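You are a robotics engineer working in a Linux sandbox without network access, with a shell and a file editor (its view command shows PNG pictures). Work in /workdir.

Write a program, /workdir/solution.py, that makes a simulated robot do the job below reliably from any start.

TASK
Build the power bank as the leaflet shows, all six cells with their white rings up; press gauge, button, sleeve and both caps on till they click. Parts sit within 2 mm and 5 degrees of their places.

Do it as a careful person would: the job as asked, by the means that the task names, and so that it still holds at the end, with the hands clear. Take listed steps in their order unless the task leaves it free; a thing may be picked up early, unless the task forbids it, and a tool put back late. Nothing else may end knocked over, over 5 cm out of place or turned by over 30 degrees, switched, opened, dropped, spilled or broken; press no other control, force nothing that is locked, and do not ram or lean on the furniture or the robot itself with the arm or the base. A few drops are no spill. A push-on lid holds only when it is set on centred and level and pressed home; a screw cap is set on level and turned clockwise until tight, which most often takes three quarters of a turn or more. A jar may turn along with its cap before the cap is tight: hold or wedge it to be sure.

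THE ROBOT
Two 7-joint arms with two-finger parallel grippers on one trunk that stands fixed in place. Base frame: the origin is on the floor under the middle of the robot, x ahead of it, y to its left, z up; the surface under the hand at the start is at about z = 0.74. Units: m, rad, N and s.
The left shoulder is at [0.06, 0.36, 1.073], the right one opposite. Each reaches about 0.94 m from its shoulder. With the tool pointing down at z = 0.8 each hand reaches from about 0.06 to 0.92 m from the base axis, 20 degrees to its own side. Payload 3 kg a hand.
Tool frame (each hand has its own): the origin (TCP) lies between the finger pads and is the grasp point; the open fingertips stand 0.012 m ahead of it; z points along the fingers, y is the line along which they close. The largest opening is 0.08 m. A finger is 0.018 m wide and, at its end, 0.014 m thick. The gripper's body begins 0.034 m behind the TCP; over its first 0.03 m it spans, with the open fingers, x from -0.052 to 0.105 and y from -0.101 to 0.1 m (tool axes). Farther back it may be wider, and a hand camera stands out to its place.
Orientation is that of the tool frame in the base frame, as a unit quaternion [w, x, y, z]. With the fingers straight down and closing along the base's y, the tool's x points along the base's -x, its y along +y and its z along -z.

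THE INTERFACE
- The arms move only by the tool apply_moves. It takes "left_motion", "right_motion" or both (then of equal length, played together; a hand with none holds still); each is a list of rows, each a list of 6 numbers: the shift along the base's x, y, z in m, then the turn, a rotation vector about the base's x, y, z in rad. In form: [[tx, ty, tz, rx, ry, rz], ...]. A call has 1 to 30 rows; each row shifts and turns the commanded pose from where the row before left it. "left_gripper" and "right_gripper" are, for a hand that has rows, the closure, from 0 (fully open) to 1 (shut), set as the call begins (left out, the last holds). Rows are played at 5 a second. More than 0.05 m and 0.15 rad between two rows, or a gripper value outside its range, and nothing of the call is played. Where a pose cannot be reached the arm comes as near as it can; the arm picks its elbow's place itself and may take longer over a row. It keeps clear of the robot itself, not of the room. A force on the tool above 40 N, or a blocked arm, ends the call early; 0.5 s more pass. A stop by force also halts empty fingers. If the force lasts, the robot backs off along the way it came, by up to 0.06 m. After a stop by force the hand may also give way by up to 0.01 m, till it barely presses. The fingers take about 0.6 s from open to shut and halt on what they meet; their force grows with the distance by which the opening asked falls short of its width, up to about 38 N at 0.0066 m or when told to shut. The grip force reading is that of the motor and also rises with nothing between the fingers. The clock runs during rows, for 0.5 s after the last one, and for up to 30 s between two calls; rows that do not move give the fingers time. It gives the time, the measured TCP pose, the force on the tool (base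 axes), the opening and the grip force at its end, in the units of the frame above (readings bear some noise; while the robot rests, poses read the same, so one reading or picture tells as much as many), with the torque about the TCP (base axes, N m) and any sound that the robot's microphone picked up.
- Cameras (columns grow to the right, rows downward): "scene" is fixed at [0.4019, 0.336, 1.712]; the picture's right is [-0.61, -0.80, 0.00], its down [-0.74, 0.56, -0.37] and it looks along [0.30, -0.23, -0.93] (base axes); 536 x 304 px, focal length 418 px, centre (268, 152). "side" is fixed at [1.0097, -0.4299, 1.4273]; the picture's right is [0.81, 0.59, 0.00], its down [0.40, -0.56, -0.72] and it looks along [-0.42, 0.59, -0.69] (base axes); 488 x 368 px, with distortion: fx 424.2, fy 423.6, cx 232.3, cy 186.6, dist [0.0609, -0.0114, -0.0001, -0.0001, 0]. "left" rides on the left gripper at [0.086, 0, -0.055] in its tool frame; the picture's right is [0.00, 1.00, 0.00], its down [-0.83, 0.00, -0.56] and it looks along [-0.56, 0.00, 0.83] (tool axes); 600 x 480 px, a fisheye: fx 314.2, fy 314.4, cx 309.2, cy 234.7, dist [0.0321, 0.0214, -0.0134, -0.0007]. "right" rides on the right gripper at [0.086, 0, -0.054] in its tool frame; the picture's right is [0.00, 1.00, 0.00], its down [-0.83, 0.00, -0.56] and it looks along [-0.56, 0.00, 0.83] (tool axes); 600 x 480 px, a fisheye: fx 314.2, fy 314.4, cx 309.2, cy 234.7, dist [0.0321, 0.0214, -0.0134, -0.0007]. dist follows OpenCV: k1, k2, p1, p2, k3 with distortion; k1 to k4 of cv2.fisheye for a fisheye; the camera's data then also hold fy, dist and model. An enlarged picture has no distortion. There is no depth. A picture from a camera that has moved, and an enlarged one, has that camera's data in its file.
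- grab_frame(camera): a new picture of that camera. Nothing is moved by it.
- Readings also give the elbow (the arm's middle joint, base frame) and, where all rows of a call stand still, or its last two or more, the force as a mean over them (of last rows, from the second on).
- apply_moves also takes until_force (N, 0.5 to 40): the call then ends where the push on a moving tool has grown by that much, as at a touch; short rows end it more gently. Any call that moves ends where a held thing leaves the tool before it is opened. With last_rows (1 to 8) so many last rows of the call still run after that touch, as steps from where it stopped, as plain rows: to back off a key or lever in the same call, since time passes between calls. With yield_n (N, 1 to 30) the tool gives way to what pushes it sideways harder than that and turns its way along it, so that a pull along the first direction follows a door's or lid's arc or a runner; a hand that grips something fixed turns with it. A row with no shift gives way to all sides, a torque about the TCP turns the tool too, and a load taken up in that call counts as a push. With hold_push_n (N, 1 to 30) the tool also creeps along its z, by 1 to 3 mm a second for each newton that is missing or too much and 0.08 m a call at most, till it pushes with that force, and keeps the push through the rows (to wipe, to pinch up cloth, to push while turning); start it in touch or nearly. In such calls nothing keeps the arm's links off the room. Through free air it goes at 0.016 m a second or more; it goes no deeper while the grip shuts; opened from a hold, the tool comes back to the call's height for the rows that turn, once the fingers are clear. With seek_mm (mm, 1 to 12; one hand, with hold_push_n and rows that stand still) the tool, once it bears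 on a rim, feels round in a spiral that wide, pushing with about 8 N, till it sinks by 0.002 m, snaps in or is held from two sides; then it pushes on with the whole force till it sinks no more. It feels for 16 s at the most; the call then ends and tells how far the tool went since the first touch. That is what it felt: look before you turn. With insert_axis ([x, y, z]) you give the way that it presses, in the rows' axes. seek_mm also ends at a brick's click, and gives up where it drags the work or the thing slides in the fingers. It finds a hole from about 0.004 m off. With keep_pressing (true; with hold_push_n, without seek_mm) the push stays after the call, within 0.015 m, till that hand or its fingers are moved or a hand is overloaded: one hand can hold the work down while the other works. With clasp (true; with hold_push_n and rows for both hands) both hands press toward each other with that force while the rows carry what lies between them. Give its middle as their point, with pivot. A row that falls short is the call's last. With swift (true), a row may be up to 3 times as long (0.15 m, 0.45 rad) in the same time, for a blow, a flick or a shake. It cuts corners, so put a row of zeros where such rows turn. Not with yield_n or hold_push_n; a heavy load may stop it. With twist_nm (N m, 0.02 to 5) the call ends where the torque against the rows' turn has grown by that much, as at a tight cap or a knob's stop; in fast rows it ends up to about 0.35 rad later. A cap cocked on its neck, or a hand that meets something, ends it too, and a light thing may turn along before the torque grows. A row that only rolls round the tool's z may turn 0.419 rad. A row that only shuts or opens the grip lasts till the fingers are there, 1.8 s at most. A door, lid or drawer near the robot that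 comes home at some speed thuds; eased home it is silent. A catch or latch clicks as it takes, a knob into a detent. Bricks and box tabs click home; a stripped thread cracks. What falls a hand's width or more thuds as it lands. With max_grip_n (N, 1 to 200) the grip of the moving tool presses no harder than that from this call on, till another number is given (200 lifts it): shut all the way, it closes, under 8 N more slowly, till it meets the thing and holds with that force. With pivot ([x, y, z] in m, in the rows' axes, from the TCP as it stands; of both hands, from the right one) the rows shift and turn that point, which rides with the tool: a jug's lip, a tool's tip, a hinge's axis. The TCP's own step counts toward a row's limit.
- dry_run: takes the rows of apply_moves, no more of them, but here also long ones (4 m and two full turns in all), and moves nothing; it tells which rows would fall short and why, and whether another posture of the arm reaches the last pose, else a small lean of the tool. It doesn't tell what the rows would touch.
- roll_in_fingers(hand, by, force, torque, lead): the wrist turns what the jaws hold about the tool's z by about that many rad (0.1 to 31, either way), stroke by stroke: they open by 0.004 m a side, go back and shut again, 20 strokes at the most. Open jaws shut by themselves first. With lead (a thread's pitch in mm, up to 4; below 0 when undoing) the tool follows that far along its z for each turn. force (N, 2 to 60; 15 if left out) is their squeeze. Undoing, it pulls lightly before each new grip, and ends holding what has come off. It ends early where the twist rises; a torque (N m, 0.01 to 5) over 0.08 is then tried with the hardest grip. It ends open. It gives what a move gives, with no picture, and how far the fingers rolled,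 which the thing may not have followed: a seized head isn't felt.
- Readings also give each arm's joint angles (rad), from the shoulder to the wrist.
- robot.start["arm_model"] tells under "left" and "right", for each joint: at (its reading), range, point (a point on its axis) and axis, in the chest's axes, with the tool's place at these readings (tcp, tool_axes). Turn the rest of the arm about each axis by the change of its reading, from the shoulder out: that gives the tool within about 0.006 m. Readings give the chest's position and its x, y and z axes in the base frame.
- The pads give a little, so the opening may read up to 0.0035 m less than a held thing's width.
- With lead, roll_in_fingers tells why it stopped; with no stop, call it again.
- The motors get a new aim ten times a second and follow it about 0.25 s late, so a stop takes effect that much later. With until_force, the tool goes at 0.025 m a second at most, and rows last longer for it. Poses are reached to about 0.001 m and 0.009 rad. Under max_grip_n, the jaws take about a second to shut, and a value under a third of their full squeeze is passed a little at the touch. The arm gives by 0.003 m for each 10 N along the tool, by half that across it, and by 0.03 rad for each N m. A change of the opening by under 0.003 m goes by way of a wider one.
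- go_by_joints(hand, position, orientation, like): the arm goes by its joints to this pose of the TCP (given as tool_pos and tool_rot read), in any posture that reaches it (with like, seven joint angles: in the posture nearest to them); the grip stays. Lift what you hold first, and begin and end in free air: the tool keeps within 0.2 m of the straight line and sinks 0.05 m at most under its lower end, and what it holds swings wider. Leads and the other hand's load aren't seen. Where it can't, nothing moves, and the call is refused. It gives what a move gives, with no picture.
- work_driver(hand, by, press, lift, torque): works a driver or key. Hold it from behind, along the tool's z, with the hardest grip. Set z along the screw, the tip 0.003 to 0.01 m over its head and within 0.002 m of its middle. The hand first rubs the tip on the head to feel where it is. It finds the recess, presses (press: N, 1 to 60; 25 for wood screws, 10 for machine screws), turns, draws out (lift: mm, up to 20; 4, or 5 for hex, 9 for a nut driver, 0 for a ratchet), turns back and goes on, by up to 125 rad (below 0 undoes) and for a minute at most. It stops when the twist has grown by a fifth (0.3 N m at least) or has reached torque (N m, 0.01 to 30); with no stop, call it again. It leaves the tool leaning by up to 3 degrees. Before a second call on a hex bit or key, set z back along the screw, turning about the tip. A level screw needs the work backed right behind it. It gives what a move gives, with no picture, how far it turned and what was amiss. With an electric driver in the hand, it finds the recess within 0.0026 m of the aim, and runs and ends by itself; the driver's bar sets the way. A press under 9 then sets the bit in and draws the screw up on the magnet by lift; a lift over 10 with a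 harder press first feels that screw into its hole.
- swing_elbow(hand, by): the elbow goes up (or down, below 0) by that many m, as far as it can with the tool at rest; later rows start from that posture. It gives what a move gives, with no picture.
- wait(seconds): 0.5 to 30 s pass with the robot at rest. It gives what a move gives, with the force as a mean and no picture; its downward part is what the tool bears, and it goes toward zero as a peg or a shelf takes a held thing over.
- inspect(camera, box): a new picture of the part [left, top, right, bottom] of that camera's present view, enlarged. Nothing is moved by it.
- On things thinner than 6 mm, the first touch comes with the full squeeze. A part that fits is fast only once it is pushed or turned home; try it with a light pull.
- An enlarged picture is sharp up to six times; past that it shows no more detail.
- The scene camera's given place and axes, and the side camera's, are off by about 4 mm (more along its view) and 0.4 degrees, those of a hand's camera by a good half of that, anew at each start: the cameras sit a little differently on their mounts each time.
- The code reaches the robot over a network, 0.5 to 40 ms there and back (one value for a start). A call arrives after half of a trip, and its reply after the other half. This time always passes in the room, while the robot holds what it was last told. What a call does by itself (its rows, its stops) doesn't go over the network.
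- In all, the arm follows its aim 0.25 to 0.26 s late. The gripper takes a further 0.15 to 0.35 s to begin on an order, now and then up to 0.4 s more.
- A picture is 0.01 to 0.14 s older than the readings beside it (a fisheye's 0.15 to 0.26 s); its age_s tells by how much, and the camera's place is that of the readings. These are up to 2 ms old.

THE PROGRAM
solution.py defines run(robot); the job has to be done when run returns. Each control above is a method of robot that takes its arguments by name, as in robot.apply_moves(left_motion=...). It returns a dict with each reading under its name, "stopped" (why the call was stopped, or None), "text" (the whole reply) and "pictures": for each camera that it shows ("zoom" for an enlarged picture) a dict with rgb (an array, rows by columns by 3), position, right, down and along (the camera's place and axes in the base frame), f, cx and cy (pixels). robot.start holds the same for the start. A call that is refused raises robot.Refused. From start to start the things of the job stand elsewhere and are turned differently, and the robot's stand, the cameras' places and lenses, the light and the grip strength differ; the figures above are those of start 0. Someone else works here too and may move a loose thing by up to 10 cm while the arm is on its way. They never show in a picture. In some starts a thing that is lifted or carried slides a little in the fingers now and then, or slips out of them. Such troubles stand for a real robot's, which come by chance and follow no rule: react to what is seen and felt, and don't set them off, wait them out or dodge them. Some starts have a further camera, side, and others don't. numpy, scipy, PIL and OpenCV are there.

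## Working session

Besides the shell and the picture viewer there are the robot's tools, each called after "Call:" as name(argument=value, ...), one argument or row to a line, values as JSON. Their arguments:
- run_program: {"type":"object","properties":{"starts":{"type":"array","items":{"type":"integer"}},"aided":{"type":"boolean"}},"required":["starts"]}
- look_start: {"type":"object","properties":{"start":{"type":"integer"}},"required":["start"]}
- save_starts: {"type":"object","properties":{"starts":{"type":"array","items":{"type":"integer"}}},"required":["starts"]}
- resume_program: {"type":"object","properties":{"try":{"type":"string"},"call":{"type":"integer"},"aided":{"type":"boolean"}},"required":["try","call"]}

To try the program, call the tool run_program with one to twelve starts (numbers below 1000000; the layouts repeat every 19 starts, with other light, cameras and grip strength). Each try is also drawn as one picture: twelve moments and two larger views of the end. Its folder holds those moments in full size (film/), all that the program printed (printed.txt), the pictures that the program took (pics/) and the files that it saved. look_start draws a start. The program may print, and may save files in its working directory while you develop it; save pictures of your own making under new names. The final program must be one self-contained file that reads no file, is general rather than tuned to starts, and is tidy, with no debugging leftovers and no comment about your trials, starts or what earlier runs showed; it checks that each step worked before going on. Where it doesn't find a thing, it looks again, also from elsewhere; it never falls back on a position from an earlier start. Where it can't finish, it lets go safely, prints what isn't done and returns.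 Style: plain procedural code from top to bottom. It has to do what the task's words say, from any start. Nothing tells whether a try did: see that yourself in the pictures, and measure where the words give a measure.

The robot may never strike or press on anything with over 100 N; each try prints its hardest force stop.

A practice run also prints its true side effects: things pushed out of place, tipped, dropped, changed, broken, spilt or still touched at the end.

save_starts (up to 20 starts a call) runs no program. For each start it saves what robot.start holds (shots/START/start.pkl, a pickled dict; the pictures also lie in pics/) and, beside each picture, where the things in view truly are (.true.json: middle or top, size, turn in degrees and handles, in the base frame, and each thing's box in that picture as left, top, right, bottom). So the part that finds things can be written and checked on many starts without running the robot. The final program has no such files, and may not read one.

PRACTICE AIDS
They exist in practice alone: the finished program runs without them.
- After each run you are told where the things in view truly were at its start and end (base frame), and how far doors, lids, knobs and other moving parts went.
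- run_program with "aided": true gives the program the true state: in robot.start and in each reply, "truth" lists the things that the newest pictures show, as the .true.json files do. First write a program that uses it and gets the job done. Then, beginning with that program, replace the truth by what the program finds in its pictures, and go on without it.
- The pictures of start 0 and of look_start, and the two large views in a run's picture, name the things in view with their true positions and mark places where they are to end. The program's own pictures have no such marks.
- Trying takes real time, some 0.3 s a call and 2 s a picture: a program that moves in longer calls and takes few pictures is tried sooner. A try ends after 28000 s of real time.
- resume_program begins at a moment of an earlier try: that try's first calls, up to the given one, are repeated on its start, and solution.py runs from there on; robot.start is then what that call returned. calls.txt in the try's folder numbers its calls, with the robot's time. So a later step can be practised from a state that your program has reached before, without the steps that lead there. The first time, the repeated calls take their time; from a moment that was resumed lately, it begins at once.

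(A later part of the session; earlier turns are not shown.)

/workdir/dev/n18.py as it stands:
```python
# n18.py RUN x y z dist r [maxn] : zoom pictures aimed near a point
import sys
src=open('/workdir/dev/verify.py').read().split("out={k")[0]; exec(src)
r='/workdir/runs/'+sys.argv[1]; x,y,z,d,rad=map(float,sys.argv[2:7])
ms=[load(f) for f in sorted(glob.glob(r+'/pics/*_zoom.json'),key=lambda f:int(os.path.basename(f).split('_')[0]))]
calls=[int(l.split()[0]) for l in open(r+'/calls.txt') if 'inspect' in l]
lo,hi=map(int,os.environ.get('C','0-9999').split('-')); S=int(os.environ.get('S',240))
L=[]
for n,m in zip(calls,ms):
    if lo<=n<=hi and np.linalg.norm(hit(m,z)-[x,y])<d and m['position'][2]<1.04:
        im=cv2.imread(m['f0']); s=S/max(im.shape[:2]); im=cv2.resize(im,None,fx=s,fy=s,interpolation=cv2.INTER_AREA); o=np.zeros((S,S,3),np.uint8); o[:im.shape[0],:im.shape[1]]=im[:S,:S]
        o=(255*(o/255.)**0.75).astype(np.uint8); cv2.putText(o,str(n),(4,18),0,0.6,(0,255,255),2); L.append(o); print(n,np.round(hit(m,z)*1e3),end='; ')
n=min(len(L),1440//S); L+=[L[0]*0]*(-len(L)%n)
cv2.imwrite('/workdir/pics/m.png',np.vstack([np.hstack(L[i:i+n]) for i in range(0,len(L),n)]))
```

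View /workdir/runs/045_start19015/film.png

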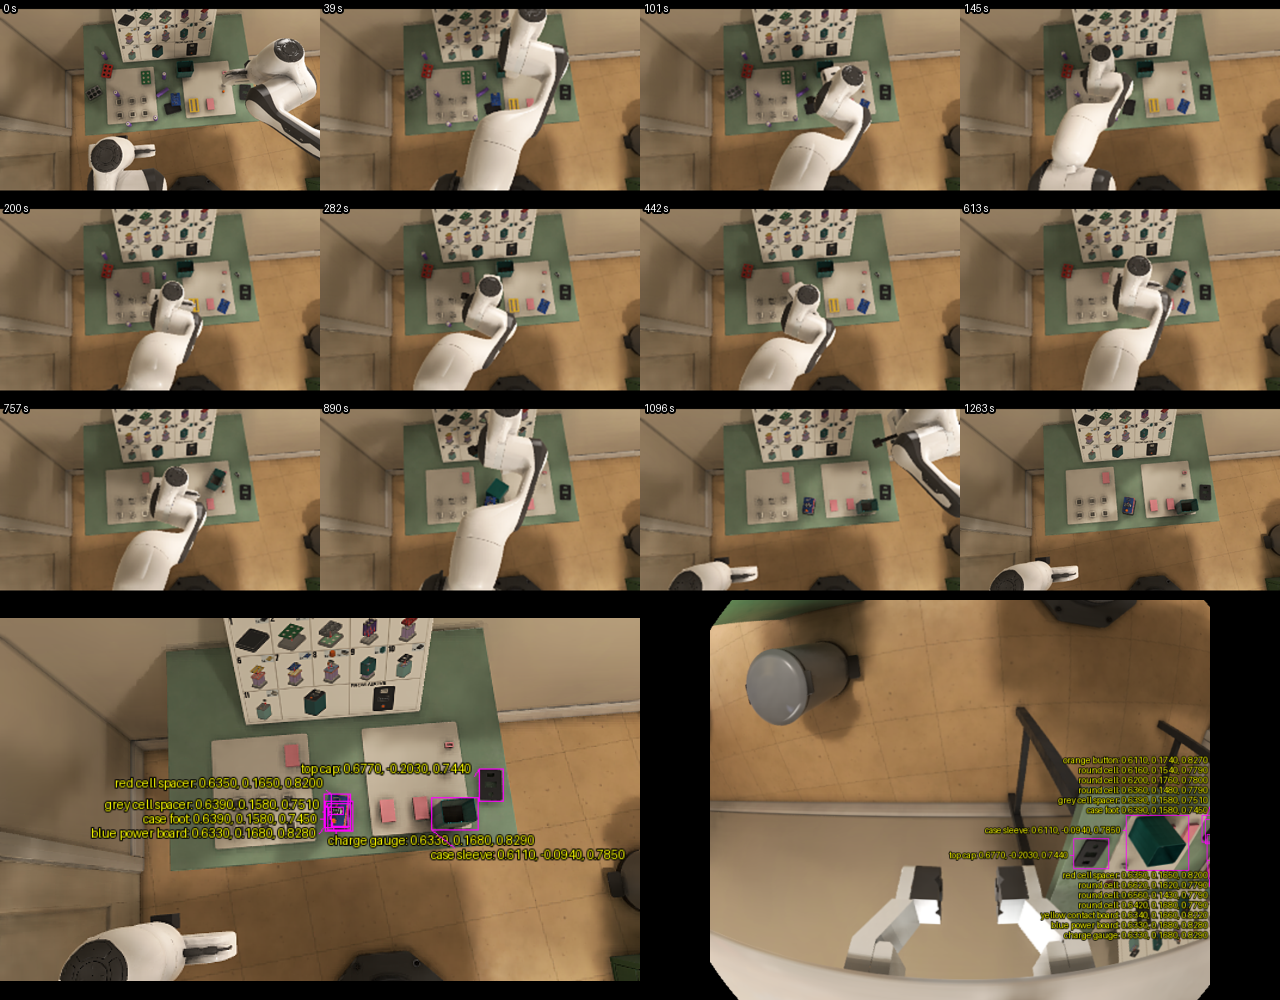

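```bash
cd /workdir; cmp solution.py /tmp/final_v2.py && cmp solution.py runs/045_start19015/solution.py && echo "solution.py is the tested build"; C=585-736 S=200 python3 dev/n18.py 045_start19015 0.68 0.13 0.79 0.12 0.05; grep -E "^(591|607|656|700|735) " runs/045_start19015/calls.txt
```

```text
solution.py is the tested build
585 [641. 157.]; 591 [638. 159.]; 607 [708. 140.]; 611 [665. 152.]; 616 [662. 152.]; 619 [646. 156.]; 623 [638. 158.]; 638 [688. 145.]; 642 [674. 149.]; 647 [671. 150.]; 650 [645. 156.]; 656 [640. 157.]; 708 [717. 111.]; 712 [717. 107.]; 719 [694. 124.]; 735 [640. 157.]; 591 778.4 s inspect
607 800.6 s inspect
656 859.4 s inspect
700 910.3 s inspect
735 974.8 s inspect
```

View /workdir/pics/m.png

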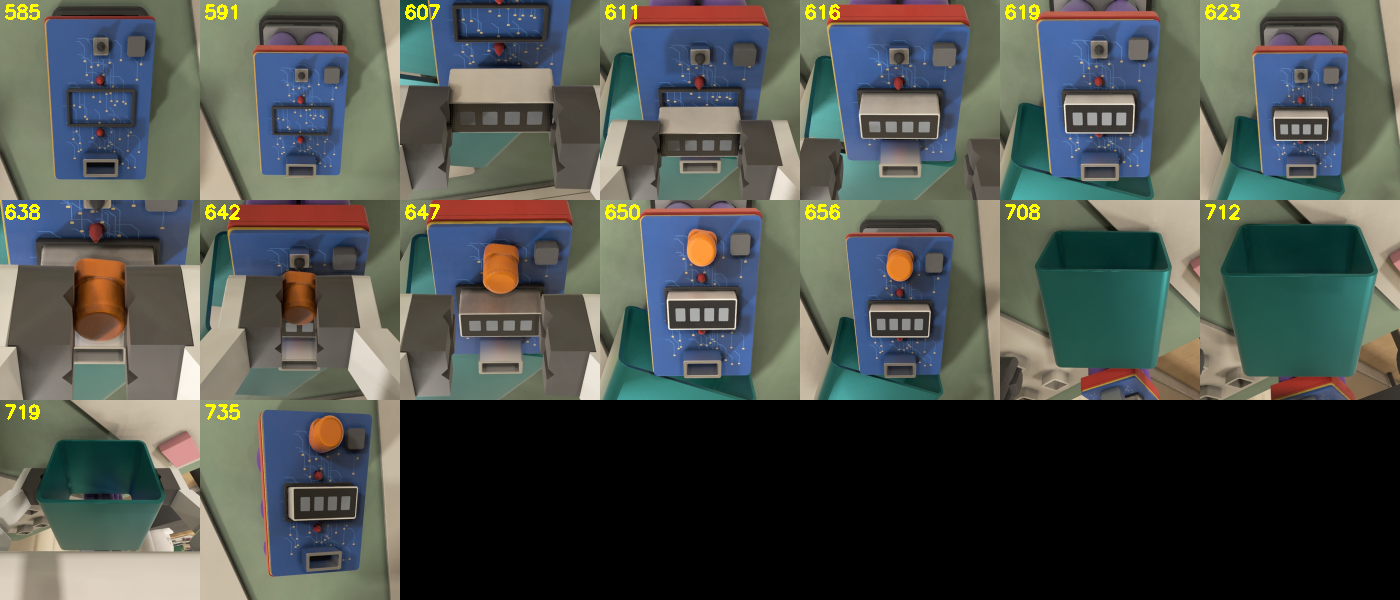

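```bash
cd /workdir; grep -n "something is in the way" -B6 solution.py | cut -c1-140; grep -nE "^(import|from) " solution.py; grep -nEi "open\(|imwrite|pickle|truth|debug|trial|TODO|start [0-9]" solution.py | head; grep -c "not between the fingers" runs/045_*/printed.txt; C=1330-1370 S=360 python3 dev/n18.py 045_start19013 0.782 0.149 0.83 0.06 0.05
```

```text
1944-    frame[2, 3] += max(tips_below(frame, held["width"], dict(thing, pose=goal)), 0)
1945-    move(hand, [[shifted(frame, 0.02 * UP)]], 4 * MM, until_force=4)
1946-    if not lower(hand, 16 * MM, 4, 4 * MM):
1947-        lower(hand, 7 * MM, 2.5)
1948-    if tool(hand)[2, 3] > frame[2, 3] + 3.3 * MM:
1949-        STATE["mistakes"].append(("place", goal[:3, 3]))
1950:        raise Trouble(f"something is in the way of the {thing['name']}")
7:from contextlib import suppress
8:from functools import lru_cache
10:import cv2
11:import numpy as np
12:from scipy.ndimage import maximum_filter1d
13:from scipy.spatial.transform import Rotation
runs/045_start19000/printed.txt:0
runs/045_start19002/printed.txt:4
runs/045_start19003/printed.txt:1
runs/045_start19005/printed.txt:0
runs/045_start19006/printed.txt:1
runs/045_start19008/printed.txt:4
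runs/045_start19010/printed.txt:0
runs/045_start19011/printed.txt:1
runs/045_start19013/printed.txt:4
runs/045_start19015/printed.txt:0
runs/045_start19016/printed.txt:2
runs/045_start19017/printed.txt:0
1347 [753. 130.]; 1351 [786. 145.]; 1364 [785. 154.]; 1368 [784. 153.]; 
```

View /workdir/pics/m.png

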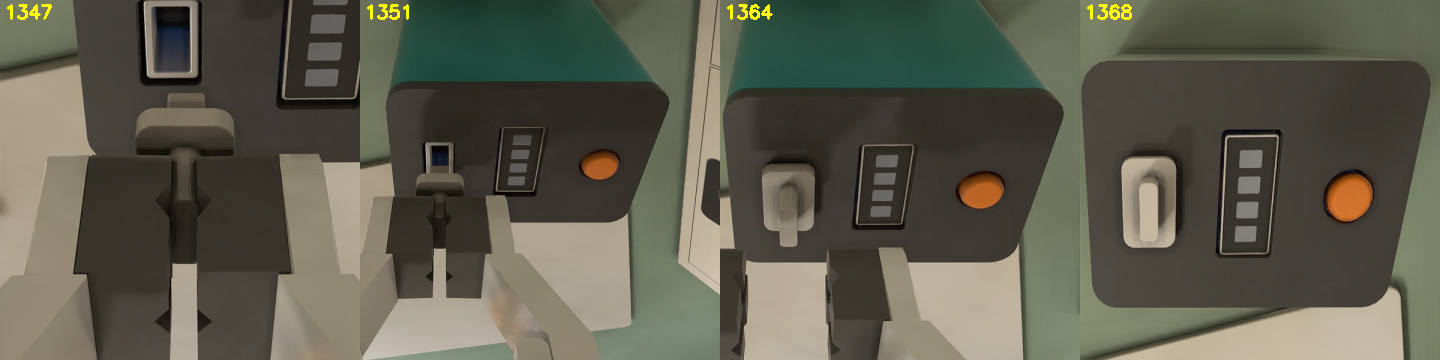

